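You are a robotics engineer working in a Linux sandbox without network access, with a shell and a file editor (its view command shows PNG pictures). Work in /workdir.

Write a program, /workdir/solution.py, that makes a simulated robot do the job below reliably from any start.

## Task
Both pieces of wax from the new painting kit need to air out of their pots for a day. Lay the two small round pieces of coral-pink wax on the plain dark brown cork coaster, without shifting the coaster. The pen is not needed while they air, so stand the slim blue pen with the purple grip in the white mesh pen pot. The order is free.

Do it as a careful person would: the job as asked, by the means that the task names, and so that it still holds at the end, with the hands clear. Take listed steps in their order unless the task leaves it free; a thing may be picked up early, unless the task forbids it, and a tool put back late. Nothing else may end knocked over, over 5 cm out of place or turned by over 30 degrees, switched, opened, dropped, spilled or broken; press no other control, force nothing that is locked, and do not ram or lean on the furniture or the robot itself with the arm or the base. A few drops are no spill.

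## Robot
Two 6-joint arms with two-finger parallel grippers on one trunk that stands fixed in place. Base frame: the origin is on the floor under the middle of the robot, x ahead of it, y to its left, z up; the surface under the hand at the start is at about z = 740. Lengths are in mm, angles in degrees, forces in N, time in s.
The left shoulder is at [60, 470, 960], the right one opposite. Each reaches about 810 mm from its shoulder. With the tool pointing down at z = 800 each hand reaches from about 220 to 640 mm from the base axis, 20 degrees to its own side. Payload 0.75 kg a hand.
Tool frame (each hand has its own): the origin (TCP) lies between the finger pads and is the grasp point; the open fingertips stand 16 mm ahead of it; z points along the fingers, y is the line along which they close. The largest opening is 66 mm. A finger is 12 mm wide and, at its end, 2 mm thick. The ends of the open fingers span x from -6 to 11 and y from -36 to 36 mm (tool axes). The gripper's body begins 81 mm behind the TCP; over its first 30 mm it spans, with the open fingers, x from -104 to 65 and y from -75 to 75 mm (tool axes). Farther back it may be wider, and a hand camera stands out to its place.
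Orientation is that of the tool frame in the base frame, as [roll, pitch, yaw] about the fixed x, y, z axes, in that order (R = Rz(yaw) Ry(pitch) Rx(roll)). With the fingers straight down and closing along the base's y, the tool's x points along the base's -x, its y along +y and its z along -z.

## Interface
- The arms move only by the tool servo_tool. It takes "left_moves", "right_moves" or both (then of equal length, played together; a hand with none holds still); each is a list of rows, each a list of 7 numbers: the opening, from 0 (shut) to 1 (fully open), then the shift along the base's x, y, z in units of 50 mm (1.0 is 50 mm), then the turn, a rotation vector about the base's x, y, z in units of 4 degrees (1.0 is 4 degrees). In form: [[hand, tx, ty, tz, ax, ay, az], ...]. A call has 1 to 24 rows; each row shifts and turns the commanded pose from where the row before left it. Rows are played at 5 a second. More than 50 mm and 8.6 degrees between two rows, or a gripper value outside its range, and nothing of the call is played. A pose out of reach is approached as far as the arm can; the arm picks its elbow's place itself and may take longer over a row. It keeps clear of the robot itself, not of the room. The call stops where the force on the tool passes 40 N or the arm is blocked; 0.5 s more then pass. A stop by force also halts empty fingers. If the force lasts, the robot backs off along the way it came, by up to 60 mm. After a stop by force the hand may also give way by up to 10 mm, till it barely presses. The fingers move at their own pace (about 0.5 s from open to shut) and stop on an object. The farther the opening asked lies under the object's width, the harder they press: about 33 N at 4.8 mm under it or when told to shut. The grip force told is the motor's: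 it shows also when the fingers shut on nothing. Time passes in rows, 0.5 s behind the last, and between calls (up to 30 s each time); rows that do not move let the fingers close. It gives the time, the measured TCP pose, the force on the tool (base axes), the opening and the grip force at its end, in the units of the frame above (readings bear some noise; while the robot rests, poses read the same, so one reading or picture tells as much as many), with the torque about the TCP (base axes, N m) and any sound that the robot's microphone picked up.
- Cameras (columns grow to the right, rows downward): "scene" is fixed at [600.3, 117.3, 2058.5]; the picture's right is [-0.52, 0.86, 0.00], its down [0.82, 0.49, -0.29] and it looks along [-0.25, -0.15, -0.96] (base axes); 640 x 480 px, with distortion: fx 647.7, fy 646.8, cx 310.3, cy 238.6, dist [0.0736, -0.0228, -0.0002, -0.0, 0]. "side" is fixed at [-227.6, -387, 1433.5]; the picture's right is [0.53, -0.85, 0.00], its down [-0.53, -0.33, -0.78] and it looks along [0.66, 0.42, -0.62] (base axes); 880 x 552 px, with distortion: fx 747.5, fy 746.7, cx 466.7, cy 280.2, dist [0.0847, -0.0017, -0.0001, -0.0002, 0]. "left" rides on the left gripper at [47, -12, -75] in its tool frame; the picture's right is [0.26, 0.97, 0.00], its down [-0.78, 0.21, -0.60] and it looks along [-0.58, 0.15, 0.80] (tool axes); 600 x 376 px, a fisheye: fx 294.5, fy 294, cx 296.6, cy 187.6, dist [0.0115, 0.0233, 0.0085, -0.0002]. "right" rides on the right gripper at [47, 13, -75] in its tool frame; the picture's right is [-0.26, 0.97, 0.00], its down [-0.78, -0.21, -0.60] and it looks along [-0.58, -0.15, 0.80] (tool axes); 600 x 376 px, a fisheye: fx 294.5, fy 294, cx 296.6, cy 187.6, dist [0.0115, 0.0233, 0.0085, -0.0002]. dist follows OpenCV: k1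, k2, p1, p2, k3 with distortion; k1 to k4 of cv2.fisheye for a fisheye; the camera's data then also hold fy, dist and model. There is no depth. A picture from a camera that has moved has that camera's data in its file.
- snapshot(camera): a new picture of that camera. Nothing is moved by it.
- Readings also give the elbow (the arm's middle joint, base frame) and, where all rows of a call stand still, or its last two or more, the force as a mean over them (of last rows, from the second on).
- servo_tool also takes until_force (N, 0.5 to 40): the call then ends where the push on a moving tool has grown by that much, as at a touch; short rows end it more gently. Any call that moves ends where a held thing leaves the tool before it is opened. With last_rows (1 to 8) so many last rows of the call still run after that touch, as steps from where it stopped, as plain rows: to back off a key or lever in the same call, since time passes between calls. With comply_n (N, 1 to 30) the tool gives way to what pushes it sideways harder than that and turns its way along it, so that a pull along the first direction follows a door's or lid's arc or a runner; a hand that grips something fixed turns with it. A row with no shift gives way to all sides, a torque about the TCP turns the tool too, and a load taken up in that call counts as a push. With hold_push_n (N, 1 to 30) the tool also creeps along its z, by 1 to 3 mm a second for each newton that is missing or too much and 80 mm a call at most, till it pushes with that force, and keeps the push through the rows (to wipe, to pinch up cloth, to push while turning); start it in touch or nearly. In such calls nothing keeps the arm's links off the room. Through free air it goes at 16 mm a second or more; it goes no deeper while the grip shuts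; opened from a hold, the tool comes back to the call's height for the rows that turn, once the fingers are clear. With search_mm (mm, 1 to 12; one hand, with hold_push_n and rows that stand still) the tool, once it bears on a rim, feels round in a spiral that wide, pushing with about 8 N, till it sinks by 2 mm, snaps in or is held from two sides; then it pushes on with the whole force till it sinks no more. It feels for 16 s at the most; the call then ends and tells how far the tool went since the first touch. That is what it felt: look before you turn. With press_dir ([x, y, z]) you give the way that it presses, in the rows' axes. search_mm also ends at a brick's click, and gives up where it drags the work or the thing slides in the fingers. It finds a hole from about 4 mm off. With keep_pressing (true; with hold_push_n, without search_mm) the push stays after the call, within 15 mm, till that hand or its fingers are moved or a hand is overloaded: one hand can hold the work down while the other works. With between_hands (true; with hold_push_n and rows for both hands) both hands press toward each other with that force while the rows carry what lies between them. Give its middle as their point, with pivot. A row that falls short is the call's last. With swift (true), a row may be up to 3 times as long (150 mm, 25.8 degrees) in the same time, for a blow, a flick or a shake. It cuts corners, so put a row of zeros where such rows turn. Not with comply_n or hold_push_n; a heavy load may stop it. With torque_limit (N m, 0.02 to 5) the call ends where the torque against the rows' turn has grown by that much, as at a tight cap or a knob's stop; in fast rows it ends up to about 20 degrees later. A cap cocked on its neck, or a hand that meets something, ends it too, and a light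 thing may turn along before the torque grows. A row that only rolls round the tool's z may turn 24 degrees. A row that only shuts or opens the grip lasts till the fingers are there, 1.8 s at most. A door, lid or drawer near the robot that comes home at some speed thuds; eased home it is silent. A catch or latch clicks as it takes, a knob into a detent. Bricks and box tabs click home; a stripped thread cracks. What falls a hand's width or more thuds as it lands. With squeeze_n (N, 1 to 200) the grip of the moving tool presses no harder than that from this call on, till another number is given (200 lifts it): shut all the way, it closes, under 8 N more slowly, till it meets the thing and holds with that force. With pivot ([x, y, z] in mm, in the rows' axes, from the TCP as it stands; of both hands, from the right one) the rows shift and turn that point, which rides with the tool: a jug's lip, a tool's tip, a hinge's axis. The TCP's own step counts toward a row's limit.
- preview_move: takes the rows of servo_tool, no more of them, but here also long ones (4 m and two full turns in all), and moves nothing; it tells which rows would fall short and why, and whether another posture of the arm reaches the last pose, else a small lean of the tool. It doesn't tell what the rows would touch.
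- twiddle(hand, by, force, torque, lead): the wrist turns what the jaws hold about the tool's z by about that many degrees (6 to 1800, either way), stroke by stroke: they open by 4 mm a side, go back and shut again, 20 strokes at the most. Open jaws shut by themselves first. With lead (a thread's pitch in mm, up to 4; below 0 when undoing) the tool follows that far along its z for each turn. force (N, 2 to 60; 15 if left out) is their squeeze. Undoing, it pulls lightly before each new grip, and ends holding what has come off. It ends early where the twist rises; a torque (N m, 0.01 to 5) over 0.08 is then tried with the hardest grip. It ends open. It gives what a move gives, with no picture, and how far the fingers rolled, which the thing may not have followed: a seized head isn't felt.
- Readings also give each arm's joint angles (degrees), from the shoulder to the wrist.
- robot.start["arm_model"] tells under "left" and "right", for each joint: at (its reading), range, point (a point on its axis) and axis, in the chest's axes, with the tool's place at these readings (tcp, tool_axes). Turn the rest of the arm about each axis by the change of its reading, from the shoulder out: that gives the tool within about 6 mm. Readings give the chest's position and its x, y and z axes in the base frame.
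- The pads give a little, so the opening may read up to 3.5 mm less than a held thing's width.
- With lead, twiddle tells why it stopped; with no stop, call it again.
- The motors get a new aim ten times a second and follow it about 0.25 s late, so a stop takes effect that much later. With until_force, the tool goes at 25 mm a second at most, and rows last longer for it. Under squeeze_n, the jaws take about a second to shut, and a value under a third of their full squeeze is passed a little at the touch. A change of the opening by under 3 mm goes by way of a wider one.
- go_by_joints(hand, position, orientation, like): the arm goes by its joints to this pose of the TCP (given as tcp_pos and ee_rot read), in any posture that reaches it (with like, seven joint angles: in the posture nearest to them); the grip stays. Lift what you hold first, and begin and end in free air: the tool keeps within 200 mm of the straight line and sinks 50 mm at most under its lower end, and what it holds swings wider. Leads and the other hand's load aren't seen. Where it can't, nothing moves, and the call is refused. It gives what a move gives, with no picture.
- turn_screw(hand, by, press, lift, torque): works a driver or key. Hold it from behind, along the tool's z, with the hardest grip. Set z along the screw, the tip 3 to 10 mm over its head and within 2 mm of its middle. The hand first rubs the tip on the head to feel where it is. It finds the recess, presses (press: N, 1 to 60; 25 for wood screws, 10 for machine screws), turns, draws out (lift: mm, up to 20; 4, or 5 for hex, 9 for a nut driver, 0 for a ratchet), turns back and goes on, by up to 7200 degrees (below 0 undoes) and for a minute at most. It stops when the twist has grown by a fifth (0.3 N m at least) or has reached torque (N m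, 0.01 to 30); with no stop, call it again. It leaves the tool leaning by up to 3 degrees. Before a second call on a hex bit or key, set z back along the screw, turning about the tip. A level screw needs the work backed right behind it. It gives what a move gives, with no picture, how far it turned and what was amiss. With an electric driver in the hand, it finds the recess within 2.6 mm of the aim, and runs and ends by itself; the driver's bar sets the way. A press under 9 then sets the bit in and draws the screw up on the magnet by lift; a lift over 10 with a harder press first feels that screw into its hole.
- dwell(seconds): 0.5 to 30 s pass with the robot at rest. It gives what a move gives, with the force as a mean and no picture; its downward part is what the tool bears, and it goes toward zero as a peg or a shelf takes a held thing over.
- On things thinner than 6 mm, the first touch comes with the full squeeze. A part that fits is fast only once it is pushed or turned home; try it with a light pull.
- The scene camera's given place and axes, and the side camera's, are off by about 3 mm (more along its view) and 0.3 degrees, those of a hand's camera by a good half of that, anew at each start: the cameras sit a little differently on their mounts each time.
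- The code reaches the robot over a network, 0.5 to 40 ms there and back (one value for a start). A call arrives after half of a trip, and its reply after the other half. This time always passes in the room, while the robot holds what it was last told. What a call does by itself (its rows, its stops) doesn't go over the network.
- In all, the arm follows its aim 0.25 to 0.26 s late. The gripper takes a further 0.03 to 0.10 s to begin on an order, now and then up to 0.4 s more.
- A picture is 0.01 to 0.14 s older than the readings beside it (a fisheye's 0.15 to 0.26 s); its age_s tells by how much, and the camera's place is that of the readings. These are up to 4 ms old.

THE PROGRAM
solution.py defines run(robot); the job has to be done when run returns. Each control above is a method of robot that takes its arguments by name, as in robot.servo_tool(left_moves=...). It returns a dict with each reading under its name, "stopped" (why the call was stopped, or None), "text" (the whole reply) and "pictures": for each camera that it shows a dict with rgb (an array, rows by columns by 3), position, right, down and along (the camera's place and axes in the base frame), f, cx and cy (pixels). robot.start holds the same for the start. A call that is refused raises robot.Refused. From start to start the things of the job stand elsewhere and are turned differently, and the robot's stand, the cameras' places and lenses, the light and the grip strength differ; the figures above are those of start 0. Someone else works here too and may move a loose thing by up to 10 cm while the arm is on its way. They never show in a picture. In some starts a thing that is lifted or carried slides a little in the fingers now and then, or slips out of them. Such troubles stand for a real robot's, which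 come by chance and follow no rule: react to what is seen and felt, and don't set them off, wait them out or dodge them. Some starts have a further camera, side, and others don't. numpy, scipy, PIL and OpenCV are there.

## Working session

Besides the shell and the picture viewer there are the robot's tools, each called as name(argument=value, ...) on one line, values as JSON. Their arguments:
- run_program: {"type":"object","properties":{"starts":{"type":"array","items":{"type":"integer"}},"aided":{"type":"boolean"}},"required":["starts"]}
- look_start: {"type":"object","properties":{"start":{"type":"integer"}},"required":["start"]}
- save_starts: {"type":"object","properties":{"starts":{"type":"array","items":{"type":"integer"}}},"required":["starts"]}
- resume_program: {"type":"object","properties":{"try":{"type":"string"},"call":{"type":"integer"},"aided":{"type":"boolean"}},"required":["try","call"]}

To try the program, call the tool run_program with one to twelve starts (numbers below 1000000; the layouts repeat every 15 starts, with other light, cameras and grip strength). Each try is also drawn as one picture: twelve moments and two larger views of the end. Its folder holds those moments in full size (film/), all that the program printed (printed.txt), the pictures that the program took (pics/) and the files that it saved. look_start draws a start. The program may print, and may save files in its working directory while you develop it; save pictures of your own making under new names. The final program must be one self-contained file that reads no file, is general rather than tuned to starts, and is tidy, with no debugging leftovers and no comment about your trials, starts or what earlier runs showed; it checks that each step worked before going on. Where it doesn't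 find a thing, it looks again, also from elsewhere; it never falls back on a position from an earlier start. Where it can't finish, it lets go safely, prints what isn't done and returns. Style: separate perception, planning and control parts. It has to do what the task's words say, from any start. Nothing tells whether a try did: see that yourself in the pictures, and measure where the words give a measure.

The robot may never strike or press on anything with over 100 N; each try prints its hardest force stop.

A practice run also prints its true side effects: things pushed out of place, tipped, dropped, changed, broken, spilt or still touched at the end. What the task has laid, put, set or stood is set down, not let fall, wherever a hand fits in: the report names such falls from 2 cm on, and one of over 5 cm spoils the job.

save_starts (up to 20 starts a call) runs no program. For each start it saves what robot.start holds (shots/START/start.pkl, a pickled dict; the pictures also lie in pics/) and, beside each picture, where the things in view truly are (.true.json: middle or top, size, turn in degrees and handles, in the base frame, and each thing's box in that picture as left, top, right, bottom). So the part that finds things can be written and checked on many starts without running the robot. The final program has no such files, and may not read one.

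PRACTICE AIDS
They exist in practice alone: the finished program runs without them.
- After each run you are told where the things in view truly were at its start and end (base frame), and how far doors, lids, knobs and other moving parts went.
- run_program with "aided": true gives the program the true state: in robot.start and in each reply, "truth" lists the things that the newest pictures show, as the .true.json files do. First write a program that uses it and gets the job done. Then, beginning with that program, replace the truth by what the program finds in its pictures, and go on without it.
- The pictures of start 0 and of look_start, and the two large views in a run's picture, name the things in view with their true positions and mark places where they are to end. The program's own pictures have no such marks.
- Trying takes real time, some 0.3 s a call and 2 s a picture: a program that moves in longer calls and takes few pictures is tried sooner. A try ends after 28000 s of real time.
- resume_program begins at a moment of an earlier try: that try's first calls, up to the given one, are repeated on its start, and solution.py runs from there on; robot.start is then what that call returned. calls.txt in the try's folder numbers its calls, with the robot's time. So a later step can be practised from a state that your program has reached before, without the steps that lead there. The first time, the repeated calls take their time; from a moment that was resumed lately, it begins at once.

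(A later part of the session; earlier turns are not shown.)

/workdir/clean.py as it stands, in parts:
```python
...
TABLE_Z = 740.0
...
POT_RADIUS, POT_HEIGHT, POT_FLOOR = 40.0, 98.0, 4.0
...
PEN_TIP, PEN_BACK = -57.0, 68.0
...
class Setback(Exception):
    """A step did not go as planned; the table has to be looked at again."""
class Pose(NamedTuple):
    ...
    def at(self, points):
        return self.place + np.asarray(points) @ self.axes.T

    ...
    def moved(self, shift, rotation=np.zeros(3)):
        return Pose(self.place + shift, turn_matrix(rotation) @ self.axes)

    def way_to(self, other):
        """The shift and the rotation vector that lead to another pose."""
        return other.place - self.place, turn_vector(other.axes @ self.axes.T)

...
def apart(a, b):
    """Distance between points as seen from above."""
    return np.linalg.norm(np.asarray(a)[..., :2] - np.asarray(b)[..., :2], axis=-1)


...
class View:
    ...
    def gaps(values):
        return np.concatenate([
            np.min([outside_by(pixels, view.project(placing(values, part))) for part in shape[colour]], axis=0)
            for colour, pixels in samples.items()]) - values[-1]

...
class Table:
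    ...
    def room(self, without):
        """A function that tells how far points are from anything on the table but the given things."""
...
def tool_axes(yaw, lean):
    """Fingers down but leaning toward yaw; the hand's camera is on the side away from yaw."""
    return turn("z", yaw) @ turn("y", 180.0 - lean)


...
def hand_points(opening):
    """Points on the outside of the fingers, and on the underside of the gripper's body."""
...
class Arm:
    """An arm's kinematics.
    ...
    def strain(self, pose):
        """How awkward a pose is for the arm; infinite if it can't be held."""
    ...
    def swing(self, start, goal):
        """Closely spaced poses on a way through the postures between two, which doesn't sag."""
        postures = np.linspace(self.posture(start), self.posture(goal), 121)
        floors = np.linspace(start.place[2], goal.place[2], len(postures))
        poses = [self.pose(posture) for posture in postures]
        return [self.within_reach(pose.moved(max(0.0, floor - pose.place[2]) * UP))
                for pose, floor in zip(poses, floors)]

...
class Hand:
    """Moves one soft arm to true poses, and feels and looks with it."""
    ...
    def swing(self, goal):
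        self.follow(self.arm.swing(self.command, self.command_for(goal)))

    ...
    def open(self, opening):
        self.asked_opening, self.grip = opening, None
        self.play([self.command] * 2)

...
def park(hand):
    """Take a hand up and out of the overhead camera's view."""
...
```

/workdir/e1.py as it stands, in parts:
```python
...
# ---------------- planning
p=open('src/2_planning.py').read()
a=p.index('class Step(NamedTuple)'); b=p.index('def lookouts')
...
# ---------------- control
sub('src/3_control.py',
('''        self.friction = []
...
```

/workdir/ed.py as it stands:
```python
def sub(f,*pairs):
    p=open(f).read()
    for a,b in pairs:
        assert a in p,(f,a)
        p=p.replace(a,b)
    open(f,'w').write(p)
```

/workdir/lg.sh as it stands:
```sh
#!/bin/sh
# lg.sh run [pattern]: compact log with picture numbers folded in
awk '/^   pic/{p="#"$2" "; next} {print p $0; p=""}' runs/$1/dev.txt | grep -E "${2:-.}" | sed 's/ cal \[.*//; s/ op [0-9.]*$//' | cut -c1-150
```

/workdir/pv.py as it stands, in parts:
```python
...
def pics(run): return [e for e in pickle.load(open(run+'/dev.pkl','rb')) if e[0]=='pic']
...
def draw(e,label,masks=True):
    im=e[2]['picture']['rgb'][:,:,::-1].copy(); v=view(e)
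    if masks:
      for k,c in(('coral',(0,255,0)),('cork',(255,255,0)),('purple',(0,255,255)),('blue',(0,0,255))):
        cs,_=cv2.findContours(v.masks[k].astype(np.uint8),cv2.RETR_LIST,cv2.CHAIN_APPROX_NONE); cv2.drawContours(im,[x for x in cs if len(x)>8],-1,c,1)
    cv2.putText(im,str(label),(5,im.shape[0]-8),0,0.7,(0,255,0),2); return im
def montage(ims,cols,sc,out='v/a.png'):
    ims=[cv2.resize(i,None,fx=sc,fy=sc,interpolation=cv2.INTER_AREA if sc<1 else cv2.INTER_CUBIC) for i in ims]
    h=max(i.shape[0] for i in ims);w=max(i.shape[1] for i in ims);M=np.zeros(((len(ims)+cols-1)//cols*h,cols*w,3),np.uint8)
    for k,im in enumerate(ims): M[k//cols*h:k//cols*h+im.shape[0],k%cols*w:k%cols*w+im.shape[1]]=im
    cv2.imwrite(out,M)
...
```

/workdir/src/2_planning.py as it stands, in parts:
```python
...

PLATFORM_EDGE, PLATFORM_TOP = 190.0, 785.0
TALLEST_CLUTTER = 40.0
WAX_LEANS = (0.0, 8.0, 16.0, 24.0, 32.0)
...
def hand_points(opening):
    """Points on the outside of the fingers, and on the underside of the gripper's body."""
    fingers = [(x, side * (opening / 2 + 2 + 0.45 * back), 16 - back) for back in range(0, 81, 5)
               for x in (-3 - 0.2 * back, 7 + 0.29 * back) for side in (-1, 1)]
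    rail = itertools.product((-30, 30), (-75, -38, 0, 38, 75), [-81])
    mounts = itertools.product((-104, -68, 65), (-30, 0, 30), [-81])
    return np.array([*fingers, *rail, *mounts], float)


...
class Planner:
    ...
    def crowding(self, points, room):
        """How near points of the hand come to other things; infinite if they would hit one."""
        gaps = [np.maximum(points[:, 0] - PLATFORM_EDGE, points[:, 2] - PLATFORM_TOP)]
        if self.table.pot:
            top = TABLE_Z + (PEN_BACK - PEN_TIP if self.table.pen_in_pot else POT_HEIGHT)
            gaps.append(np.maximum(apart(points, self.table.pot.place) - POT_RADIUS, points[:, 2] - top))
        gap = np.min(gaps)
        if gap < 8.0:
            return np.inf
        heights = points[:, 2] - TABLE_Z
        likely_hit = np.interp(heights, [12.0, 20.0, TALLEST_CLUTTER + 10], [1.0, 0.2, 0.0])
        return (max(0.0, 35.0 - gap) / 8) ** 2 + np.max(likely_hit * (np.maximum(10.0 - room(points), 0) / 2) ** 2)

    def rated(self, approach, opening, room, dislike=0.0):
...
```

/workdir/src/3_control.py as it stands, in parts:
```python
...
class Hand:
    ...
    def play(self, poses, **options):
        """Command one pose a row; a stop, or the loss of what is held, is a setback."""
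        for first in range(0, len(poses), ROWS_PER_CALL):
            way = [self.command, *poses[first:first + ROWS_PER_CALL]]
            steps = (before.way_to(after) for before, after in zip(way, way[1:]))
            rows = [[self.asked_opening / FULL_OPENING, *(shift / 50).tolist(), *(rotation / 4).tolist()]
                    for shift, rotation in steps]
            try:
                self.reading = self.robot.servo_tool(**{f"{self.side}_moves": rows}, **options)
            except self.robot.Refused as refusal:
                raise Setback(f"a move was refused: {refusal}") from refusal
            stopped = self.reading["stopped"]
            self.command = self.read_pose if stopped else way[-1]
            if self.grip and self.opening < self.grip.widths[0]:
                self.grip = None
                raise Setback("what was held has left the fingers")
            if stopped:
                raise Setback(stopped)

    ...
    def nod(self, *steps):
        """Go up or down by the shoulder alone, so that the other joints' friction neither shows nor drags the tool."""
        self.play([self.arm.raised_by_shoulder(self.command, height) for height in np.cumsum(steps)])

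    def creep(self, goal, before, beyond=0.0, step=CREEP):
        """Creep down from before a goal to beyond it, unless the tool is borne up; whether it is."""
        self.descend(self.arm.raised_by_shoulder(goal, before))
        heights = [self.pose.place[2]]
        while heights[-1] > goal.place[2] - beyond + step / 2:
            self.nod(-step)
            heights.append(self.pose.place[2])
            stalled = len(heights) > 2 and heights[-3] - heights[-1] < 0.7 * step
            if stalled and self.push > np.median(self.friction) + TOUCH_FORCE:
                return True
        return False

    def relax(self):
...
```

```bash
cd /workdir && ./lg.sh 007_start7 . | awk '/TAKE pen/{f=1} f' | grep -E 'survey|TAKE|SETB|creep|closed|calib|sight|held|lifted|swing' | sed 's/wax\[[^ ]* //g; s/coaster\[[^ ]* //' | cut -c1-130 | head -90
```

```text
TAKE pen right lean -10.0 yaw 145 [41.,0.,0.] cost 7.2
114 r swing [285.3,-95.6,976.3] err [-0.6,-0.6,3.1] [-1.,1.5,-0.4] F [-6.5,-13.8,-4.6]
#25 114 r calib [1.1,7.3,2.4,2.4,-0.2,-0.2] ['wax', 'wax', 'coaster', 'pen']
#26 116 r sight pen [-0.2,1.9,-4.6] 1.6 0.72 tool [19.9,-7.,134.6]
#27 117 r sight pen [-0.3,1.6,-1.2] 1.8 0.58 tool [32.1,-0.3,69.6]
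#28 118 r sight pen [-0.3,0.9,-0.2] 1.7 0.51 tool [36.2,0.1,46.9]
creep SETBACK a move was refused: row 1 steps farther than a row can; nothing moved
262 r swing [300.,-470.1,999.9] err [101.,218.5,38.1] [-33.3,-3.4,-6.9] F [14.4,14.5,1.5]
#29 survey pen[321.4,-120.9,740.]q0.67 pot[496.,-157.,740.]q0.61 1
TAKE pen right lean 10.0 yaw 145 [15.,0.,0.] cost 2.2
270 r swing [338.4,-132.9,977.] err [100.3,214.7,47.6] [28.8,-14.3,-13.8] F [-0.6,-0.6,4.2]
#30 270 r calib [2.7,6.2,-1.9,2.3,-0.7,0.2] ['wax', 'wax', 'coaster']
#31 272 r sight pen None
#32 272 r sight pen None
279 r swing [300.,-470.1,999.9] err [-4.6,5.8,22.3] [-58.6,1.7,10.4] F [10.3,5.4,-2.5]
#33 survey pen[321.7,-121.,740.]q0.68 pot[496.,-157.,740.]q0.61 1
TAKE pen right lean -10.0 yaw 325 [15.,0.,0.] cost 1.9
284 r swing [312.3,-114.5,976.3] err [63.5,-143.7,30.2] [-52.1,13.,23.4] F [-12.,-14.3,-3.6]
#34 284 r calib [0.,0.,0.,0.,0.,0.] []
#35 286 r sight pen None
#36 286 r sight pen None
290 r swing [300.,-470.1,999.9] err [0.,0.8,-5.] [-0.5,-10.7,-11.4] F [10.4,2.2,3.7]
#37 survey pen[321.9,-121.,740.]q0.69 pot[496.,-157.,740.]q0.61 14
TAKE pen right lean -10.0 yaw 145 [41.,0.,0.] cost 11.2
299 r swing [285.3,-95.6,976.3] err [-1.1,-3.9,-6.5] [50.5,-9.2,-4.5] F [4.1,4.6,3.6]
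#38 299 r calib [4.6,-1.6,-0.6,-0.4,-0.9,-1.1] ['wax', 'wax']
#39 301 r sight pen None
#40 301 r sight pen None
308 r swing [300.,-470.1,999.9] err [1.5,6.4,1.] [-48.,0.5,3.2] F [-0.6,-0.5,1.8]
#41 survey pen[321.9,-121.1,740.]q0.69 pot[496.,-157.,740.]q0.61 1
TAKE pen right lean 20.0 yaw 145 [15.,0.,0.] cost 3.2
317 r swing [371.9,-155.9,977.4] err [-1.3,1.3,-6.4] [1.,5.4,-12.9] F [-14.2,-10.,-3.4]
#42 317 r calib [0.,0.,0.,0.,0.,0.] []
#43 319 r sight pen [-2.4,1.7,-8.1] 2.1 0.46 tool [39.1,4.7,129.1]
#44 320 r sight pen [-1.4,1.2,-0.5] 2.3 0.57 tool [26.8,-7.,52.5]
#45 321 r sight pen [0.3,0.6,0.9] 1.8 0.58 tool [25.6,5.3,34.9]
327 r creep True [311.1,-113.6,766.3] fric [5.5,4.,3.9] dz 5.0 tipz 748.9 F [3.3,7.2,9.6]
#46 328 r sight pen [-0.,1.,1.8] 1.5 0.46 tool [18.8,-0.1,18.5]
329 r closed 6.2 32.9 [310.8,-115.7,764.8]
331 r lifted [319.5,-90.9,781.] th 8.0
333 r swing [303.6,-3.6,823.5] err [-4.3,-0.7,-3.4] [-1.8,-5.5,0.7] F [-9.1,-16.8,1.2]
342 r creep False [293.9,3.,767.6] fric [5.1,5.1,5.7] dz 0.6 tipz 750.2 F [2.4,5.,4.6]
344 r lifted [299.1,17.9,780.4] th 8.0
352 r swing [300.,-470.1,999.9] err [6.6,8.7,0.9] [-48.1,-1.7,13.7] F [9.6,8.1,-2.3]
#47 survey pen[297.6,-10.8,740.]q0.59 pot[496.,-157.,740.]q0.61 12
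TAKE pen right lean -30.0 yaw 306 [-25.,0.,0.] cost 1.2
357 r swing [316.3,-36.3,975.4] err [50.9,-188.4,9.3] [-51.7,8.7,39.] F [-14.4,-15.4,-2.7]
#48 357 r calib [0.,0.,0.,0.,0.,0.] []
#49 358 r sight pen None
#50 358 r sight pen None
364 r swing [300.,-470.1,999.9] err [-3.5,0.2,-8.4] [-10.8,-26.2,-21.4] F [1.9,3.,-6.1]
#51 survey pen[297.6,-10.9,740.]q0.58 pot[496.,-157.,740.]q0.61 12
TAKE pen right lean -30.0 yaw 306 [-25.,0.,0.] cost 5.2
swing SETBACK a move was refused: row 1 steps farther than a row can; nothing moved
366 r swing [300.,-470.1,999.9] err [-3.,0.1,-7.2] [-10.6,-26.4,-21.6] F [3.1,3.2,-4.9]
#52 survey pen[297.9,-11.3,740.]q0.59 pot[496.,-157.,740.]q0.61 1
```

```bash
cd /workdir && python3 - <<'E'
import pickle,numpy as np
np.set_printoptions(precision=1,suppress=True,linewidth=200)
L=pickle.load(open('runs/007_start7/dev.pkl','rb'))
P=[e for e in L if e[0]=='play' and 113<e[2]<272]
print(len(P))
for i,e in enumerate(P):
    if i<22 or i%12==0 or i>len(P)-9: print(i,round(e[2],1),e[1][0],'cmd',e[3],'pos',e[4],'F',np.array(e[5]),e[6],e[7])
E
./lg.sh 007_start7 . | grep -A8 '^#28'
```

```text
200
0 113.9 r cmd [285.3 -95.6 976.3] pos [284.7 -96.2 979.4] F [ -6.5 -13.8  -4.6] 35.9 None
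1 115.9 r cmd [291.4 -99.9 853.9] pos [ 290.5 -101.2  860.7] F [0.8 2.5 6.3] 35.9 None
2 117.3 r cmd [289.7 -94.8 790.1] pos [288.5 -94.5 796.7] F [2.2 1.4 5.4] 35.9 None
3 118.4 r cmd [288.4 -94.5 768.2] pos [287.7 -94.4 774.4] F [1.6 2.7 5.6] 35.9 None
4 119.2 r cmd [289.1 -91.1 755.4] pos [287.9 -92.9 767.1] F [0.9 0.8 5.2] 35.9 None
5 119.9 r cmd [288.8 -91.7 753.9] pos [287.6 -93.1 766.2] F [0.4 0.9 5.8] 35.9 None
6 120.6 r cmd [288.5 -92.4 752.4] pos [287.5 -93.2 766.1] F [0.9 0.1 5.3] 35.9 None
7 121.3 r cmd [288.2 -93.  750.9] pos [287.4 -93.3 765.9] F [0.6 1.3 5.2] 35.9 None
8 122.0 r cmd [287.9 -93.7 749.4] pos [287.3 -93.3 765.8] F [0.8 0.3 5.3] 35.9 None
9 122.8 r cmd [287.6 -94.3 747.9] pos [287.1 -93.6 765.6] F [0.5 0.1 4.3] 35.9 None
10 123.5 r cmd [287.3 -95.  746.4] pos [287.  -93.7 765.5] F [-0.6  0.   4.8] 35.9 None
11 124.2 r cmd [287.  -95.7 744.9] pos [286.9 -93.7 765.4] F [-0.2 -0.9  4.3] 35.9 None
12 124.9 r cmd [286.7 -96.4 743.4] pos [286.9 -93.8 765.2] F [-1.1 -0.9  4. ] 35.9 None
13 125.6 r cmd [286.4 -97.  741.9] pos [286.8 -93.9 765.1] F [ 0.4 -0.2  3.8] 35.9 None
14 126.3 r cmd [286.1 -97.7 740.4] pos [286.8 -93.8 764.8] F [-0.5 -1.1  4.2] 35.9 None
15 127.0 r cmd [285.7 -98.4 738.9] pos [286.7 -93.9 764.7] F [-0.2 -1.1  4.4] 35.9 None
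16 127.7 r cmd [285.4 -99.1 737.4] pos [286.7 -93.9 764.6] F [ 0.2 -1.9  4.5] 35.9 None
17 128.4 r cmd [285.1 -99.8 735.9] pos [286.6 -93.9 764.5] F [-0.7 -0.9  4.7] 35.9 None
18 129.1 r cmd [ 284.8 -100.5  734.4] pos [286.6 -94.  764.4] F [-0.2 -1.7  5. ] 35.9 None
19 129.8 r cmd [ 284.4 -101.3  732.9] pos [286.5 -94.  764.3] F [-0.1 -1.5  4. ] 35.9 None
20 130.5 r cmd [ 284.1 -102.   731.4] pos [286.7 -94.2 764.4] F [-2.3 -1.4  4.5] 35.9 None
21 131.2 r cmd [ 283.8 -102.7  729.9] pos [286.7 -94.2 764.3] F [-0.9 -1.3  3.6] 35.9 None
24 133.3 r cmd [ 282.7 -104.9  725.4] pos [286.6 -94.3 764.1] F [-0.9 -2.   3.7] 35.9 None
36 141.8 r cmd [ 278.4 -114.4  707.4] pos [286.2 -94.6 763.1] F [-1.4 -1.6  1.6] 35.9 None
48 150.2 r cmd [ 273.6 -124.9  689.4] pos [286.1 -94.7 762.4] F [ 0.  -1.8  3.1] 35.9 None
60 158.7 r cmd [ 268.3 -136.4  671.5] pos [285.9 -94.9 761.9] F [-0.7 -1.   1.7] 35.9 None
72 167.2 r cmd [ 262.4 -149.   653.5] pos [285.8 -95.1 761.4] F [-1.4 -1.6  1.4] 35.9 None
84 175.6 r cmd [ 256.  -163.   635.5] pos [285.8 -95.4 761.1] F [ 0.  -1.2  1. ] 35.9 None
96 184.1 r cmd [ 248.9 -178.4  617.6] pos [285.7 -95.6 760.8] F [-0.6 -1.2  0.7] 35.9 None
108 192.6 r cmd [ 241.  -195.6  599.6] pos [285.9 -95.4 760.4] F [-0.1 -0.7  0.6] 35.9 None
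120 201.0 r cmd [ 232.2 -214.7  581.7] pos [285.8 -95.4 760.2] F [-0.7  0.3  1.9] 35.9 None
132 209.5 r cmd [ 222.3 -236.3  563.7] pos [285.8 -95.5 760.1] F [ 0.6 -1.   1.1] 35.9 None
144 217.9 r cmd [ 210.9 -261.   545.8] pos [285.8 -95.7 759.8] F [-1.1 -1.1  0.8] 35.9 None
156 226.4 r cmd [ 197.5 -290.1  527.9] pos [285.8 -95.7 759.7] F [-0.2 -1.2  0.9] 35.9 None
168 234.9 r cmd [ 181.2 -325.6  510. ] pos [285.8 -95.7 759.6] F [-0.2 -0.9  0.6] 35.9 None
180 243.3 r cmd [ 159.3 -373.   492.3] pos [285.7 -95.8 759.5] F [-0.4 -1.2  0. ] 35.9 None
192 251.8 r cmd [ 116.1 -466.8  475.3] pos [285.7 -95.8 759.5] F [-0.6  0.5 -0.1] 35.9 None
193 252.5 r cmd [ 104.6 -491.8  474.6] pos [285.7 -95.8 759.5] F [ 0.8 -0.8  0. ] 35.9 None
194 252.5 r cmd [ 104.6 -491.8  474.6] pos [285.7 -95.8 759.5] F [ 0.8 -0.8  0. ] 35.9 None
195 255.6 r cmd [286.9 -94.1 957.8] pos [ 384.8  116.9 1016.1] F [-3.5 -7.6  0.2] 35.9 None
196 261.8 r cmd [ 303.8 -469.8  982.7] pos [ 403.9 -250.8 1032.5] F [14.4 14.5  1.5] 35.9 None
197 263.7 r cmd [ 303.8 -469.8  982.7] pos [ 403.6 -251.5 1032.8] F [ 9.8  9.5 -1.2] 35.9 None
198 269.9 r cmd [ 342.5 -130.3  959.8] pos [ 441.5   83.  1019.1] F [-0.6 -0.6  4.2] 35.9 None
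199 271.6 r cmd [ 325.2 -125.1  847.1] pos [423.3  85.3 885.1] F [14.  19.5  0.2] 35.9 None
#28 118 r sight pen [-0.3,0.9,-0.2] 1.7 0.51 tool [36.2,0.1,46.9]
119 r move [285.9,-92.6,767.1] err [-0.5,-2.,5.5] [-0.4,0.3,0.2] F [0.9,0.8,5.2]
creep SETBACK a move was refused: row 1 steps farther than a row can; nothing moved
256 r move [283.2,-97.5,975.] err [99.1,212.7,46.6] [31.4,-14.4,-2.] F [-3.5,-7.6,0.2]
262 r swing [300.,-470.1,999.9] err [101.,218.5,38.1] [-33.3,-3.4,-6.9] F [14.4,14.5,1.5]
#29 survey wax[396.6,198.4,745.]q1.00 wax[428.9,181.,745.]q0.96 coaster[414.5,188.5,740.]q0.79 pen[321.4,-120.9,740.]q0.67 pot[496.,-157.,740.]q0.61 1
TAKE pen right lean 10.0 yaw 145 [15.,0.,0.] cost 2.2
264 r opened 35.9 [400.7,-252.3,1038.3]
270 r swing [338.4,-132.9,977.] err [100.3,214.7,47.6] [28.8,-14.3,-13.8] F [-0.6,-0.6,4.2]
```

View /workdir/runs/007_start7/film.png

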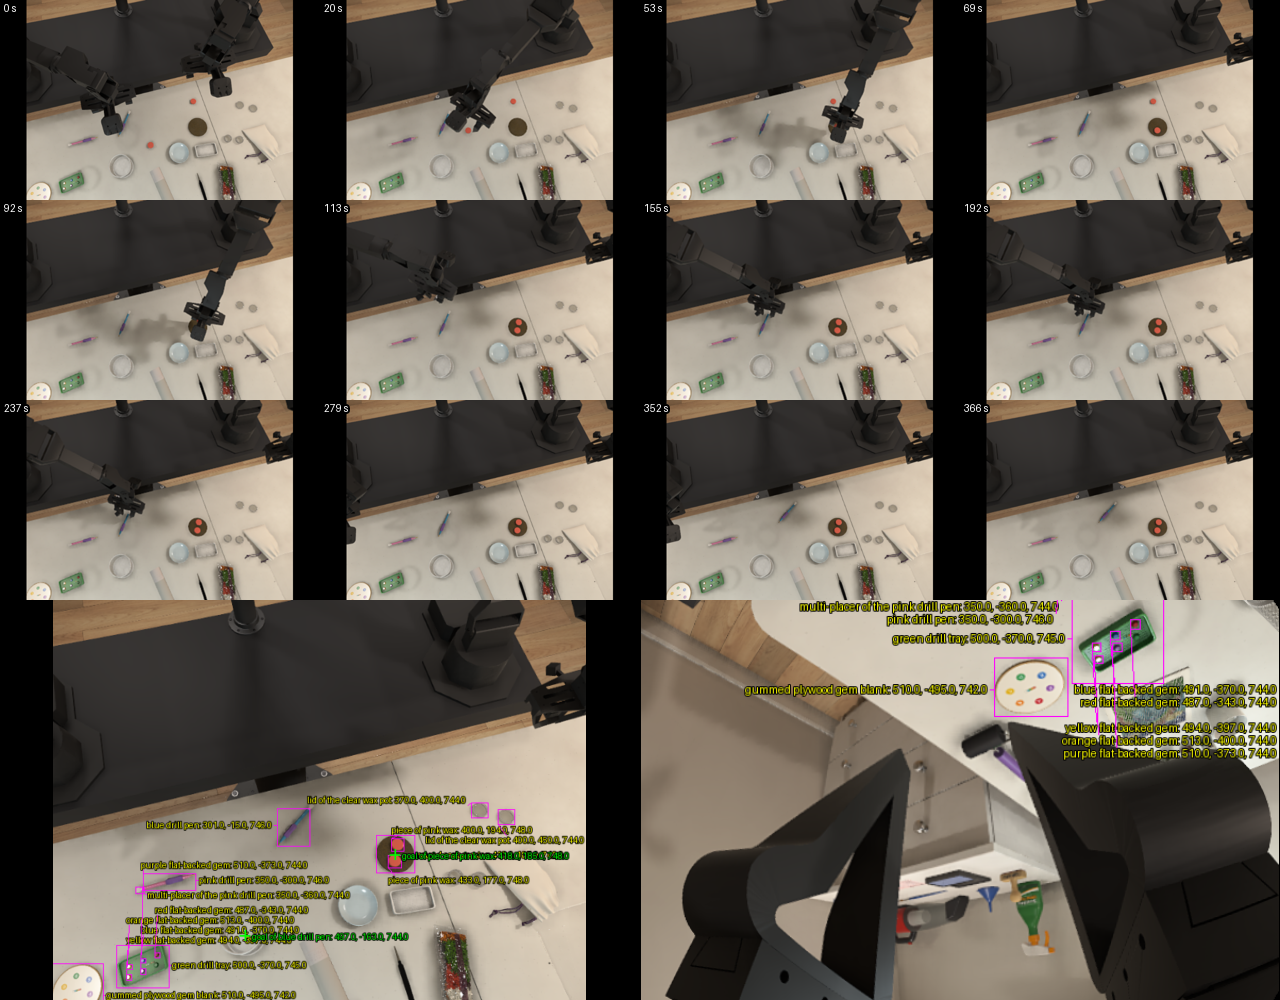

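```bash
cd /workdir && grep -nE ' (11[3-9]|12[01])\.[0-9] s' runs/007_start7/calls.txt; cp clean.py solution.py; cat >> solution.py <<'E'

def run(robot):
    print([k for k in robot.start if k not in ('pictures','arm_model')])
    print(robot.start['text'][:700]); print(robot.start['arm_model']['right']['range'])
    op=36/66
    r=robot.preview_move(right_moves=[[op,0,0,-0.1,0,0,0]]*4); print({k:v for k,v in r.items() if k!='pictures'})
    for k in range(2):
        r=robot.servo_tool(right_moves=[[op,0,0,-0.2,0,0,0]]*(1+k)); print(r['stopped'],'|',r['text'][:330],r['right_tcp_pos'],r['right_joint angles'])
    r=robot.servo_tool(right_moves=[[op,0,0,0.4,0,0,0]]*2+[[op,0,0,0,0,0,0]]*2); print(r['stopped'],'|',r['text'][:200],r['right_tcp_pos'])
E
```

```text
105:105 113.0 s servo_tool
106:106 113.9 s servo_tool
107:107 113.9 s snapshot
108:108 115.9 s servo_tool
109:109 115.9 s snapshot
110:110 117.3 s servo_tool
111:111 117.3 s snapshot
112:112 118.4 s servo_tool
113:113 118.4 s snapshot
114:114 119.2 s servo_tool
115:115 119.9 s servo_tool
116:116 120.6 s servo_tool
117:117 121.3 s servo_tool
```

resume_program(try="007_start7", call=114, aided=true)

```text
start 7: the program ran to its end; ended at 122 s after 4 calls; force stops 0; side effects: none; picture: runs/008_start7/film.png
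truly, at the start (base frame, mm): piece of pink wax middle [300.0, 204.0, 743.0], turned -133.0 degrees; round cork coaster middle [418.0, 185.0, 742.0], turned -147.0 degrees; piece of pink wax middle [441.0, -34.0, 743.0], turned -49.0 degrees; blue drill pen middle [325.0, -125.0, 746.0], turned 145.0 degrees; pen pot top [497.0, -163.0, 744.0], turned 173.0 degrees; multi-placer of the blue drill pen middle [276.0, -90.0, 744.0], turned 145.0 degrees; pen pot middle [497.0, -163.0, 789.0], turned 173.0 degrees; pink drill pen middle [350.0, -300.0, 746.0], turned -90.0 degrees; multi-placer of the pink drill pen middle [350.0, -360.0, 744.0], turned -90.0 degrees; small glazed dish middle [502.0, 72.0, 748.0], turned -90.0 degrees; white drill tray middle [520.0, 185.0, 745.0], turned -96.0 degrees; clear wax pot middle [498.0, 290.0, 747.0], turned -90.0 degrees; red flat-backed gem middle [487.0, -343.0, 744.0], turned -90.0 degrees; lid of the clear wax pot middle [370.0, 400.0, 744.0], turned -90.0 degrees; green flat-backed gem middle [506.0, -346.0, 744.0], turned -90.0 degrees; blue flat-backed gem middle [491.0, -370.0, 744.0], turned -90.0 degrees
truly, at the end (base frame, mm): piece of pink wax middle [400.0, 194.0, 748.0], turned -94.0 degrees; round cork coaster middle [418.0, 185.0, 742.0], turned -147.0 degrees; piece of pink wax middle [433.0, 177.0, 748.0], turned -29.0 degrees; blue drill pen middle [325.0, -125.0, 746.0], turned 145.0 degrees; pen pot top [497.0, -163.0, 744.0], turned 173.0 degrees; multi-placer of the blue drill pen middle [276.0, -90.0, 744.0], turned 145.0 degrees; pink drill pen middle [350.0, -300.0, 746.0], turned -90.0 degrees; pen pot middle [497.0, -163.0, 789.0], turned 173.0 degrees; lid of the clear wax pot middle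 [370.0, 400.0, 744.0], turned -90.0 degrees; lid of the clear wax pot middle [400.0, 450.0, 744.0], turned -90.0 degrees; multi-placer of the pink drill pen middle [350.0, -360.0, 744.0], turned -90.0 degrees; small glazed dish middle [502.0, 72.0, 748.0], turned -90.0 degrees; red flat-backed gem middle [487.0, -343.0, 744.0], turned -90.0 degrees; green flat-backed gem middle [506.0, -346.0, 744.0], turned -90.0 degrees; cream drawstring pouch middle [548.0, 428.0, 753.0]; blue flat-backed gem middle [491.0, -370.0, 744.0], turned -90.0 degrees
truly, parts that move: upper arm of the tweezers turns from 0 (shut) to 3 (open) degrees: -0 at the start, -0 to -0 on the way, -0 at the end
.0, 12.0], 'yaw': -90.0, 'tilt': 2, 'foot_top_z': [738.0, 754.0]}, {'name': 'pen pot', 'centre': [497.0, -163.0, 789.0], 'size': [80.0, 80.0, 98.0], 'yaw': 173.0, 'tilt': 0, 'foot_top_z': [740.0, 838.0]}, {'name': 'lid of the clear wax pot', 'centre': [370.0, 400.0, 744.0], 'size': [34.0, 34.0, 8.0], 'yaw': -90.0, 'tilt': 0, 'foot_top_z': [740.0, 748.0]}, {'name': 'lid of the clear wax pot', 'centre': [400.0, 450.0, 744.0], 'size': [34.0, 34.0, 8.0], 'yaw': -90.0, 'tilt': 0, 'foot_top_z': [740.0, 748.0]}, {'name': 'multi-placer of the pink drill pen', 'centre': [350.0, -360.0, 744.0], 'size': [16.0, 10.0, 8.0], 'yaw': -90.0, 'tilt': 2, 'foot_top_z': [740.0, 748.0]}, {'name': 'small glazed dish', 'centre': [502.0, 72.0, 748.0], 'size': [82.0, 80.0, 16.0], 'yaw': -90.0, 'tilt': 0, 'foot_top_z': [740.0, 756.0]}, {'name': 'red flat-backed gem', 'centre': [487.0, -343.0, 744.0], 'size': [10.0, 10.0, 3.0], 'yaw': -90.0, 'tilt': 0, 'foot_top_z': [743.0, 746.0]}, {'name': 'green flat-backed gem', 'centre': [506.0, -346.0, 744.0], 'size': [10.0, 10.0, 3.0], 'yaw': -90.0, 'tilt': 0, 'foot_top_z':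 [743.0, 746.0]}, {'name': 'cream drawstring pouch', 'centre': [548.0, 428.0, 753.0], 'corners': [[626.0, 412.0, 767.0], [600.0, 471.0, 755.0], [479.0, 465.0, 746.0], [478.0, 363.0, 744.0]], 'top_z': 778.0}, {'name': 'blue flat-backed gem', 'centre': [491.0, -370.0, 744.0], 'size': [10.0, 10.0, 3.0], 'yaw': -90.0, 'tilt': 0, 'foot_top_z': [743.0, 746.0]}]}
None | clock: 119.9
left_tcp_pos: [306.9, 461.9, 993.0]
left_ee_rot: [174.4, 2.2, -178.7]
left_force: [6.3, -0.8, 0.1]
left_torque: [0.09, 0.17, -0.01]
left_opening: 36.7
left_finger_force: 0.1
left_joint angles: [6.6, -20.7, 0.0, 124.2, -6.0, 75.3, 9.3]
left_elbow: [10.1, 475.9, 1262.1]
right_tcp_pos: [287.6, -93.2, 766.1]
right_ee_ro [287.6, -93.2, 766.1] [64.9, 36.1, 0.0, 97.6, -18.0, 49.0, -70.1]
None | clock: 120.6
left_tcp_pos: [306.9, 461.9, 993.0]
left_ee_rot: [174.4, 2.2, -178.7]
left_force: [6.5, -1.5, 0.6]
left_torque: [0.1, 0.15, 0.04]
left_opening: 36.7
left_finger_force: 0.1
left_joint angles: [6.6, -20.7, 0.0, 124.2, -6.0, 75.3, 9.3]
left_elbow: [10.1, 475.9, 1262.1]
right_tcp_pos: [287.5, -93.3, 766.0]
right_ee_rot: [287.5, -93.3, 766.0] [64.9, 36.1, 0.0, 97.6, -18.0, 49.0, -70.1]
None | clock: 121.9
left_tcp_pos: [306.8, 461.9, 993.1]
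left_ee_rot: [174.4, 2.2, -178.7]
left_force: [6.9, -2.1, 0.0]
left_mean force: [6.41, -0.78, -0.17]
left_torque: [0.13, 0.15, 0.04]
left_opening: 36.7 [284.6, -98.9, 789.6]
```

```bash
cd /workdir && sed "s/'truth': .*//; s/truth: .*//" runs/008_start7/printed.txt | cut -c1-900 | head -24; grep -rhoE ".{0,160}(short|clear of|out of reach).{0,200}" runs/00[234]*/printed.txt | cut -c1-400 | sort | uniq | head -8
```

```text
['stopped', 'text', 'clock', 'left_tcp_pos', 'left_ee_rot', 'left_force', 'left_torque', 'left_opening', 'left_finger_force', 'left_joint angles', 'left_elbow', 'right_tcp_pos', 'right_ee_rot', 'right_force', 'right_torque', 'right_opening', 'right_finger_force', 'right_joint angles', 'right_elbow', 'right hand out of reach, approached as far as the arm can', "right joints allow a turn about the tool's z of", 'chest position', 'chest axes', 'truth']
clock: 119.2
left_tcp_pos: [306.9, 461.9, 993.0]
left_ee_rot: [174.4, 2.2, -178.7]
left_force: [6.7, -1.4, 0.6]
left_torque: [0.11, 0.13, 0.0]
left_opening: 36.7
left_finger_force: 0.1
left_joint angles: [6.6, -20.7, 0.0, 124.2, -6.0, 75.3, 9.3]
left_elbow: [10.1, 475.9, 1262.1]
right_tcp_pos: [287.6, -93.3, 766.9]
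right_ee_rot: [-179.3, -13.4, -33.0]
right_force: [1.0, 2.1, 5.8]
right_torque: [-0.35, 0.17, -0.14]
right_opening: 35.9
right_finger_force: 0.1
right_joint angles: [64.9, 35.9, 0.0, 97.6, -17.9, 49.0, -70.1]
right_elbow: [154.9, -267.0, 1168.0]
right hand out of reach, approached as far as the arm can: row 1 (row 1: the arm would meet the robot's body; short by 5.0 mm and 0.0 deg
[[-175.0, 175.0], [-104.0, 70.0], [0.0, 0.0], [2.0, 178.0], [-175.0, 175.0], [-105.0, 126.0], [-175.0, 175.0]]
{'stopped': None, 'text': "right hand would fall short: row 1, 2, 3, 4 (row 1: the arm would meet the robot's body; short by 5.0 mm and 0.0 degrees; no clear posture reaches the last pose from here; it does with the tool turned by [-12.0, 8.0, -3.0] degrees about the base axes)", 'right hand would fall short': "row 1, 2, 3, 4 (row 1: the arm would meet the robot's body; short by 5.0 mm and 0.0 degrees; no clear posture reaches the last pose from here; it does with the tool turned by [-12.0, 8.0, -3.0] degrees about the base axes)", 
None | clock: 119.9
left_tcp_pos: [306.9, 461.9, 993.0]
left_ee_rot: [174.4, 2.2, -178.7]
{'stopped': None, 'text': 'right hand would fall short: row 1, 2 (row 1: the arm is stretched; short by 46.0 mm and 0.0 degrees; no clear posture reaches the last pose from here)', 'right hand would fall short': 'row 1, 2 (row 1: the arm is stretched; short by 46.0 mm and 0.0 degrees; no clear postu
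```

```bash
cd /workdir && cp clean.py solution.py; cat >> solution.py <<'E'

def run(robot):
    import re, pickle
    arms = [Arm(robot.start, side) for side in ("left", "right")]
    hands = {arm: Hand(robot, arm) for arm in arms}
    for hand in hands.values():
        park(hand)
    out = []
    for arm, y in ((arms[1], -250), (arms[1], -90), (arms[0], 30), (arms[0], 220)):
        hand = hands[arm]
        for lean in (-30, -10, 0, 16):
            for yaw in range(-180, 180, 30):
                for z in ((750,) if lean else (750, 770)):
                    start = Pose(np.array([350., y, z]), tool_axes(yaw, lean))
                    if not np.isfinite(arm.strain(start.moved([-50, 0, 0]))): continue
                    way = arm.swing(hand.command, start.moved([0, 0, 100]))[::30] + [start.moved([-8 * k, 0, 0]) for k in range(20)]
                    rows = [[0.6, *(s / 50).tolist(), *(r / 4).tolist()] for s, r in (a.way_to(b) for a, b in zip(way, way[1:]))]
                    try: t = robot.preview_move(**{f"{arm.side}_moves": rows})["text"]
                    except robot.Refused as e: t = 'refused ' + str(e)
                    out.append((arm.side, y, z, lean, yaw, t.split('truth')[0][:400]))
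    pickle.dump(out, open('probe.pkl', 'wb'))
E
```

```text
(no output)
```

run_program(starts=[7], aided=true)

```text
start 7: the program ran to its end; ended at 11 s after 210 calls; force stops 0; side effects: none; picture: runs/009_start7/film.png
truly, at the start (base frame, mm): piece of pink wax middle [300.0, 204.0, 743.0], turned -133.0 degrees; round cork coaster middle [418.0, 185.0, 742.0], turned -147.0 degrees; piece of pink wax middle [441.0, -34.0, 743.0], turned -49.0 degrees; blue drill pen middle [325.0, -125.0, 746.0], turned 145.0 degrees; pen pot top [497.0, -163.0, 744.0], turned 173.0 degrees; multi-placer of the blue drill pen middle [276.0, -90.0, 744.0], turned 145.0 degrees; pen pot middle [497.0, -163.0, 789.0], turned 173.0 degrees; pink drill pen middle [350.0, -300.0, 746.0], turned -90.0 degrees; multi-placer of the pink drill pen middle [350.0, -360.0, 744.0], turned -90.0 degrees; small glazed dish middle [502.0, 72.0, 748.0], turned -90.0 degrees; white drill tray middle [520.0, 185.0, 745.0], turned -96.0 degrees; clear wax pot middle [498.0, 290.0, 747.0], turned -90.0 degrees; red flat-backed gem middle [487.0, -343.0, 744.0], turned -90.0 degrees; lid of the clear wax pot middle [370.0, 400.0, 744.0], turned -90.0 degrees; green flat-backed gem middle [506.0, -346.0, 744.0], turned -90.0 degrees; blue flat-backed gem middle [491.0, -370.0, 744.0], turned -90.0 degrees
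truly, at the end (base frame, mm): piece of pink wax middle [300.0, 204.0, 743.0], turned -133.0 degrees; round cork coaster middle [418.0, 185.0, 742.0], turned -147.0 degrees; piece of pink wax middle [441.0, -34.0, 743.0], turned -49.0 degrees; blue drill pen middle [325.0, -125.0, 746.0], turned 145.0 degrees; pen pot top [497.0, -163.0, 744.0], turned 173.0 degrees; lid of the clear wax pot middle [370.0, 400.0, 744.0], turned -90.0 degrees; lid of the clear wax pot middle [400.0, 450.0, 744.0], turned -90.0 degrees; multi-placer of the pink drill pen middle [350.0, -360.0, 744.0], turned -90.0 degrees; pink drill pen middle [350.0, -300.0, 746.0], turned -90.0 degrees; yellow flat-backed gem middle [494.0, -397.0, 744.0], turned -90.0 degrees; blue flat-backed gem middle [491.0, -370.0, 744.0], turned -90.0 degrees; gummed plywood gem blank middle [510.0, -495.0, 742.0], turned -90.0 degrees; orange flat-backed gem middle [513.0, -400.0, 744.0], turned -90.0 degrees; green drill tray middle [500.0, -370.0, 745.0], turned -82.0 degrees; red flat-backed gem middle [487.0, -343.0, 744.0], turned -90.0 degrees; purple flat-backed gem middle [510.0, -373.0, 744.0], turned -90.0 degrees
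```

```bash
cd /workdir && python3 - <<'E'
import pickle,re,collections
O=pickle.load(open('runs/009_start7/probe.pkl','rb'))
T=collections.defaultdict(dict); why=collections.Counter()
for side,y,z,lean,yaw,t in O:
    m=re.search(r'fall short: row (\d+).*?\(row \d+: ([^;]*); short by ([\d.]+) mm',t)
    if not m: v='  ok' if 'refused' not in t else ' ref'
    else:
        k=int(m[1]); why[m[2]]+=1
        v=f"{350-8*(k-5)+float(m[3]):3.0f}"+(' ' if 'body' in m[2] else '*')
    T[side[0],y,z,lean][yaw]=v
print(why); print(' '*22,*[f'{a:4d}' for a in range(-180,180,30)])
for k,v in T.items(): print(f'{str(k):22s}',*[v.get(a,'   .') for a in range(-180,180,30)])
print(O[0][-1])
E
```

```text
Counter({"the arm would meet the robot's body": 197, 'joint 2 at its end (1 is at the shoulder)': 1})
                       -180 -150 -120  -90  -60  -30    0   30   60   90  120  150
('r', -250, 750, -30)  334     .    . 255  233  209    ok 208  229  251  274  322 
('r', -250, 750, -10)  294  284  258  254  245  225    ok 223  240  251  257  272 
('r', -250, 750, 0)    203     .    . 254  252  233  238  234  249  250  249  230 
('r', -250, 770, 0)    203     .    . 238  244  233  206  232  243  237  241  230 
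('r', -250, 750, 16)     ok    .    . 254  263  249  264     .    . 251  237  217 
('r', -90, 750, -30)   334  323     . 254  233  209    ok 207  230  251  274  322 
('r', -90, 750, -10)   294  284     . 254  245  225    ok 224  238  251  255  271 
('r', -90, 750, 0)     204  230     . 254  252  232  237  233  249  250  249  230 
('r', -90, 770, 0)     203  230     . 238  244  232  206  231  243  237  241  230 
('r', -90, 750, 16)      ok 217     . 254  263  249  264  259  260  251  237  217 
('l', 30, 750, -30)    335  323  274     .    . 392*   ok 209  234  254     . 323 
('l', 30, 750, -10)    296  284  257  252  243  223  219  225  245  254     . 289 
('l', 30, 750, 0)      204  230  250  252  249  236  240  233  251  254     . 230 
('l', 30, 770, 0)      204  230  241  238  243  232  207  233  244  239     . 230 
('l', 30, 750, 16)       ok 217  240  252  261  260  264  249  262  254     . 217 
('l', 220, 750, -30)   335  323  274  252  229  208    ok 209  233  254     .    .
('l', 220, 750, -10)   296  285  257  252  242  223  213  225  245  254  259  289 
('l', 220, 750, 0)     204  230  250  251  250  236  241  233  252  254     .    .
('l', 220, 770, 0)     204  230  241  237  243  232  207  233  244  239     .    .
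('l', 220, 750, 16)      ok 217  240  251     .    . 265  250  264  254     .    .
right hand would fall short: row 8, 9, 10, 11, 12, 13, 14, 15, 16, 17, 18, 19, 20, 21, 22, 23, 24 (row 8: the arm would meet the robot's body; short by 8.0 mm and 0.0 degrees; no clear posture reaches the last pose from here)
```

```bash
cd /workdir && python3 - <<'E'
import pickle,re,numpy as np,clean as S
O=pickle.load(open('runs/009_start7/probe.pkl','rb')); D={}
for side,y,z,lean,yaw,t in O:
    m=re.search(r'fall short: row (\d+).*?\(row \d+: ([^;]*); short by ([\d.]+) mm',t)
    if m and 'body' not in m[2]: continue
    v=350-8*(int(m[1])-5)+float(m[3]) if m else 198
    D[z,lean,yaw]=max(D.get((z,lean,yaw),0),v)
H=S.hand_points(40.)
def pred(k,X,Z):
    p=S.Pose(np.array([0,0,k[0]]),S.tool_axes(k[2],k[1])).at(H); p=p[p[:,2]<Z]
    return X-p[:,0].min()
for X in(190,195,200,205):
  for Z in(800,810,815,820,826):
    e=np.array([max(pred(k,X,Z),198)-v for k,v in D.items()]); print(X,Z,'min %.0f mean %.0f max %.0f'%(e.min(),e.mean(),e.max()),'n<-3',(e<-3).sum())
print({k:round(max(pred(k,195,820),198)-v) for k,v in D.items() if abs(max(pred(k,195,820),198)-v-10)>12})
E
```

```text
190 800 min -82 mean -8 max 7 n<-3 41
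190 810 min -76 mean -2 max 19 n<-3 19
190 815 min -21 mean 3 max 21 n<-3 11
190 820 min -21 mean 5 max 21 n<-3 9
190 826 min -21 mean 6 max 21 n<-3 7
195 800 min -77 mean -3 max 12 n<-3 19
195 810 min -71 mean 3 max 24 n<-3 8
195 815 min -16 mean 8 max 26 n<-3 3
195 820 min -16 mean 10 max 26 n<-3 3
195 826 min -16 mean 11 max 26 n<-3 3
200 800 min -72 mean 2 max 17 n<-3 6
200 810 min -66 mean 8 max 29 n<-3 5
200 815 min -11 mean 13 max 31 n<-3 2
200 820 min -11 mean 15 max 31 n<-3 2
200 826 min -11 mean 16 max 31 n<-3 2
205 800 min -67 mean 7 max 22 n<-3 5
205 810 min -61 mean 13 max 34 n<-3 4
205 815 min -6 mean 18 max 36 n<-3 1
205 820 min -6 mean 20 max 36 n<-3 1
205 826 min -6 mean 21 max 36 n<-3 1
{(750, -30, -180): -9, (750, -10, -150): 26, (750, -10, 0): -5, (750, 0, 0): -16, (750, 16, -60): 23, (750, 16, -30): 23, (750, 16, 30): 24}
```

```bash
cd /workdir && cat > e2.py <<'E'
from ed import sub
sub('src/2_planning.py',
('PLATFORM_EDGE, PLATFORM_TOP = 190.0, 785.0\n','''# The robot keeps its hands out of a zone round its own platform.
PLATFORM_EDGE, PLATFORM_TOP = 200.0, 822.0
'''),
('''    return np.array([*fingers, *rail, *mounts], float)''','''    return np.array([*fingers, *rail, *mounts, (52, 0, -66)], float)'''),
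('''and on the underside of the gripper's body."""''','''and on the underside of the gripper's body and camera."""'''),
('''        gaps = [np.maximum(points[:, 0] - PLATFORM_EDGE, points[:, 2] - PLATFORM_TOP)]
        if self.table.pot:
            top = TABLE_Z + (PEN_BACK - PEN_TIP if self.table.pen_in_pot else POT_HEIGHT)
            gaps.append(np.maximum(apart(points, self.table.pot.place) - POT_RADIUS, points[:, 2] - top))
        gap = np.min(gaps)
        if gap < 8.0:
            return np.inf
        heights = points[:, 2] - TABLE_Z
        likely_hit = np.interp(heights, [12.0, 20.0, TALLEST_CLUTTER + 10], [1.0, 0.2, 0.0])
        return (max(0.0, 35.0 - gap) / 8) ** 2 + np.max(likely_hit * (np.maximum(10.0 - room(points), 0) / 2) ** 2)
''','''        to_platform, to_pot = np.maximum(points[:, 0] - PLATFORM_EDGE, points[:, 2] - PLATFORM_TOP).min(), np.inf
        if self.table.pot:
            top = TABLE_Z + (PEN_BACK - PEN_TIP if self.table.pen_in_pot else POT_HEIGHT)
            to_pot = np.maximum(apart(points, self.table.pot.place) - POT_RADIUS, points[:, 2] - top).min()
        if to_platform < 0.0 or to_pot < 8.0:
            return np.inf
        likely_hit = np.interp(points[:, 2] - TABLE_Z, [12.0, 20.0, TALLEST_CLUTTER + 10], [1.0, 0.2, 0.0])
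        return ((max(0.0, 12.0 - to_platform) / 7) ** 2 + (max(0.0, 35.0 - to_pot) / 8) ** 2
                + np.max(likely_hit * (np.maximum(10.0 - room(points), 0) / 2) ** 2))
'''))
sub('src/3_control.py',
('''a stop, or the loss of what is held, is a setback."""''','''to be stopped, to fall short or to lose what is held is a setback."""'''),
('''            stopped = self.reading["stopped"]
''','''            stopped = self.reading["stopped"] or ("out of reach" in self.reading["text"] and "a move fell short")
'''),
('''        while heights[-1] > goal.place[2] - beyond + step / 2:
            self.nod(-step)
''','''        for _ in range(int((before + beyond + 25.0) / step)):
            if heights[-1] < goal.place[2] - beyond + step / 2:
                return False
            self.nod(-step)
'''),
('''                return True
        return False
''','''                return True
        raise Setback("the hand doesn't come down")
'''))
E
python3 e2.py; ./build.sh; for s in 1 2 3 4; do ./lg.sh 007_start$s 'held pen|sight pot|TAKE|creep|closed|SETB' | cut -c1-120 | awk '/TAKE pen/{f=1} f'; echo; done; python3 - <<'E'
import pv
ims=[]
for s in (1,2,3,4):
    P=pv.pics(f'runs/007_start{s}'); ims+=[pv.draw(P[k],f'{s}:{len(P)+k}',False) for k in(-4,-3,-2)]
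pv.montage(ims,3,0.75)
E
```

```text
TAKE pen right lean -20.0 yaw 14 [41.,0.,0.] cost 3.7
159 r creep True [241.7,-205.2,757.2] fric [5.6,6.,5.2] dz -1.2 tipz 741.2 F [3.2,2.3,10.3]
161 r closed 6.6 20.9 [241.6,-205.7,756.8]
173 r creep False [324.7,-267.9,759.2] fric [5.8,5.5,6.2] dz -0.2 tipz 743.1 F [-3.7,-4.4,4.4]
TAKE pen right lean -30.0 yaw 45 [-25.,0.,0.] cost 0.0
197 r creep True [371.5,-218.5,756.7] fric [4.9,5.3,5.8] dz -0.6 tipz 741.4 F [-5.,-5.8,10.4]
199 r closed 12.0 21.1 [371.3,-218.5,756.1]
#42 held pen ['[-0.9,-1.6,2.6]', '[1.3,-8.8,-2.2]']
205 r sight pot [2.,-1.2,0.3] 0.0 0.55 tool [26.8,46.,229.9]
216 r creep False [579.,-209.1,919.] fric [5.8,5.1,-0.1] dz -2.2 tipz 901.7 F [-11.6,-2.9,1.6]
226 r creep False [574.9,-223.9,839.9] fric [-0.1,2.9,5.7] dz -1.3 tipz 822.6 F [-14.3,-3.6,2.2]

TAKE pen right lean -24.0 yaw -89 [41.,0.,0.] cost 6.7
144 r creep True [344.1,-81.4,759.9] fric [5.3,6.5,7.4] dz -1.4 tipz 744.1 F [-4.5,-7.2,10.6]
146 r closed 6.4 33.1 [344.5,-80.9,759.6]
#30 held pen ['[-0.4,1.8,3.9]', '[-0.4,4.4,1.]']
153 r sight pot [-2.,1.,6.8] 0.0 0.58 tool [24.5,43.4,231.1]
162 r creep False [485.7,-119.3,934.1] fric [7.4,7.2,4.9] dz -2.6 tipz 918.9 F [-3.4,-6.9,2.]
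171 r creep False [471.8,-115.2,855.3] fric [4.9,4.8,5.4] dz -1.4 tipz 840.1 F [-0.9,-3.5,5.3]

TAKE pen right lean 0.0 yaw -7 [15.,0.,0.] cost 2.1
128 r creep True [372.4,-301.8,761.9] fric [5.3,6.5,5.7] dz 0.4 tipz 745.9 F [3.2,0.6,12.6]
131 r closed 6.6 19.5 [371.9,-301.8,761.]
145 r creep False [299.2,-162.2,763.2] fric [5.7,5.3,5.3] dz 0.3 tipz 747.2 F [-3.8,-6.4,3.5]
TAKE pen right lean -30.0 yaw 87 [41.,0.,0.] cost 1.7
171 r creep True [299.8,-126.8,758.7] fric [4.4,4.8,5.2] dz -2.6 tipz 743.3 F [-4.8,-8.7,8.4]
173 r closed 6.4 20.0 [299.9,-127.3,757.6]
#40 held pen ['[1.4,1.6,7.]', '[-0.1,2.,0.1]']
183 r sight pot [0.4,-1.7,3.] 0.0 0.52 tool [19.1,54.3,218.1]
191 r creep False [476.3,-214.3,936.9] fric [5.2,5.2,0.5] dz 1.2 tipz 920.6 F [-10.3,-10.,0.6]
198 r creep False [469.4,-202.5,855.7] fric [0.5,3.8,4.] dz -0.0 tipz 839.4 F [-3.9,-4.2,3.8]

TAKE pen right lean -10.0 yaw 43 [41.,0.,0.] cost 3.1
103 r creep True [358.6,-82.5,758.6] fric [5.1,5.7,5.4] dz -1.0 tipz 742.3 F [-12.6,-15.4,9.6]
105 r closed 6.5 33.6 [358.6,-82.7,758.1]
117 r creep False [273.2,-209.6,759.3] fric [6.2,4.7,5.2] dz -1.3 tipz 743.1 F [-1.4,-1.9,3.5]
TAKE pen right lean -30.0 yaw 48 [-25.,0.,0.] cost 7.9
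140 r creep True [315.4,-155.7,756.5] fric [4.7,3.6,4.2] dz -1.3 tipz 741.2 F [9.6,11.6,8.5]
142 r closed 11.9 33.1 [314.5,-155.8,756.1]
#30 held pen ['[-1.7,-1.2,2.3]', '[-0.,-6.9,0.]']
149 r sight pot [-1.7,-12.1,16.4] 0.0 0.57 tool [13.4,33.7,196.7]
153 r creep False [604.4,-122.4,938.2] fric [4.2,6.8,1.1] dz 0.9 tipz 921.0 F [16.6,8.9,-1.]
161 r creep True [597.2,-134.9,876.8] fric [1.1,-1.1,1.6] dz 19.5 tipz 859.6 F [5.2,2.8,4.8]
```

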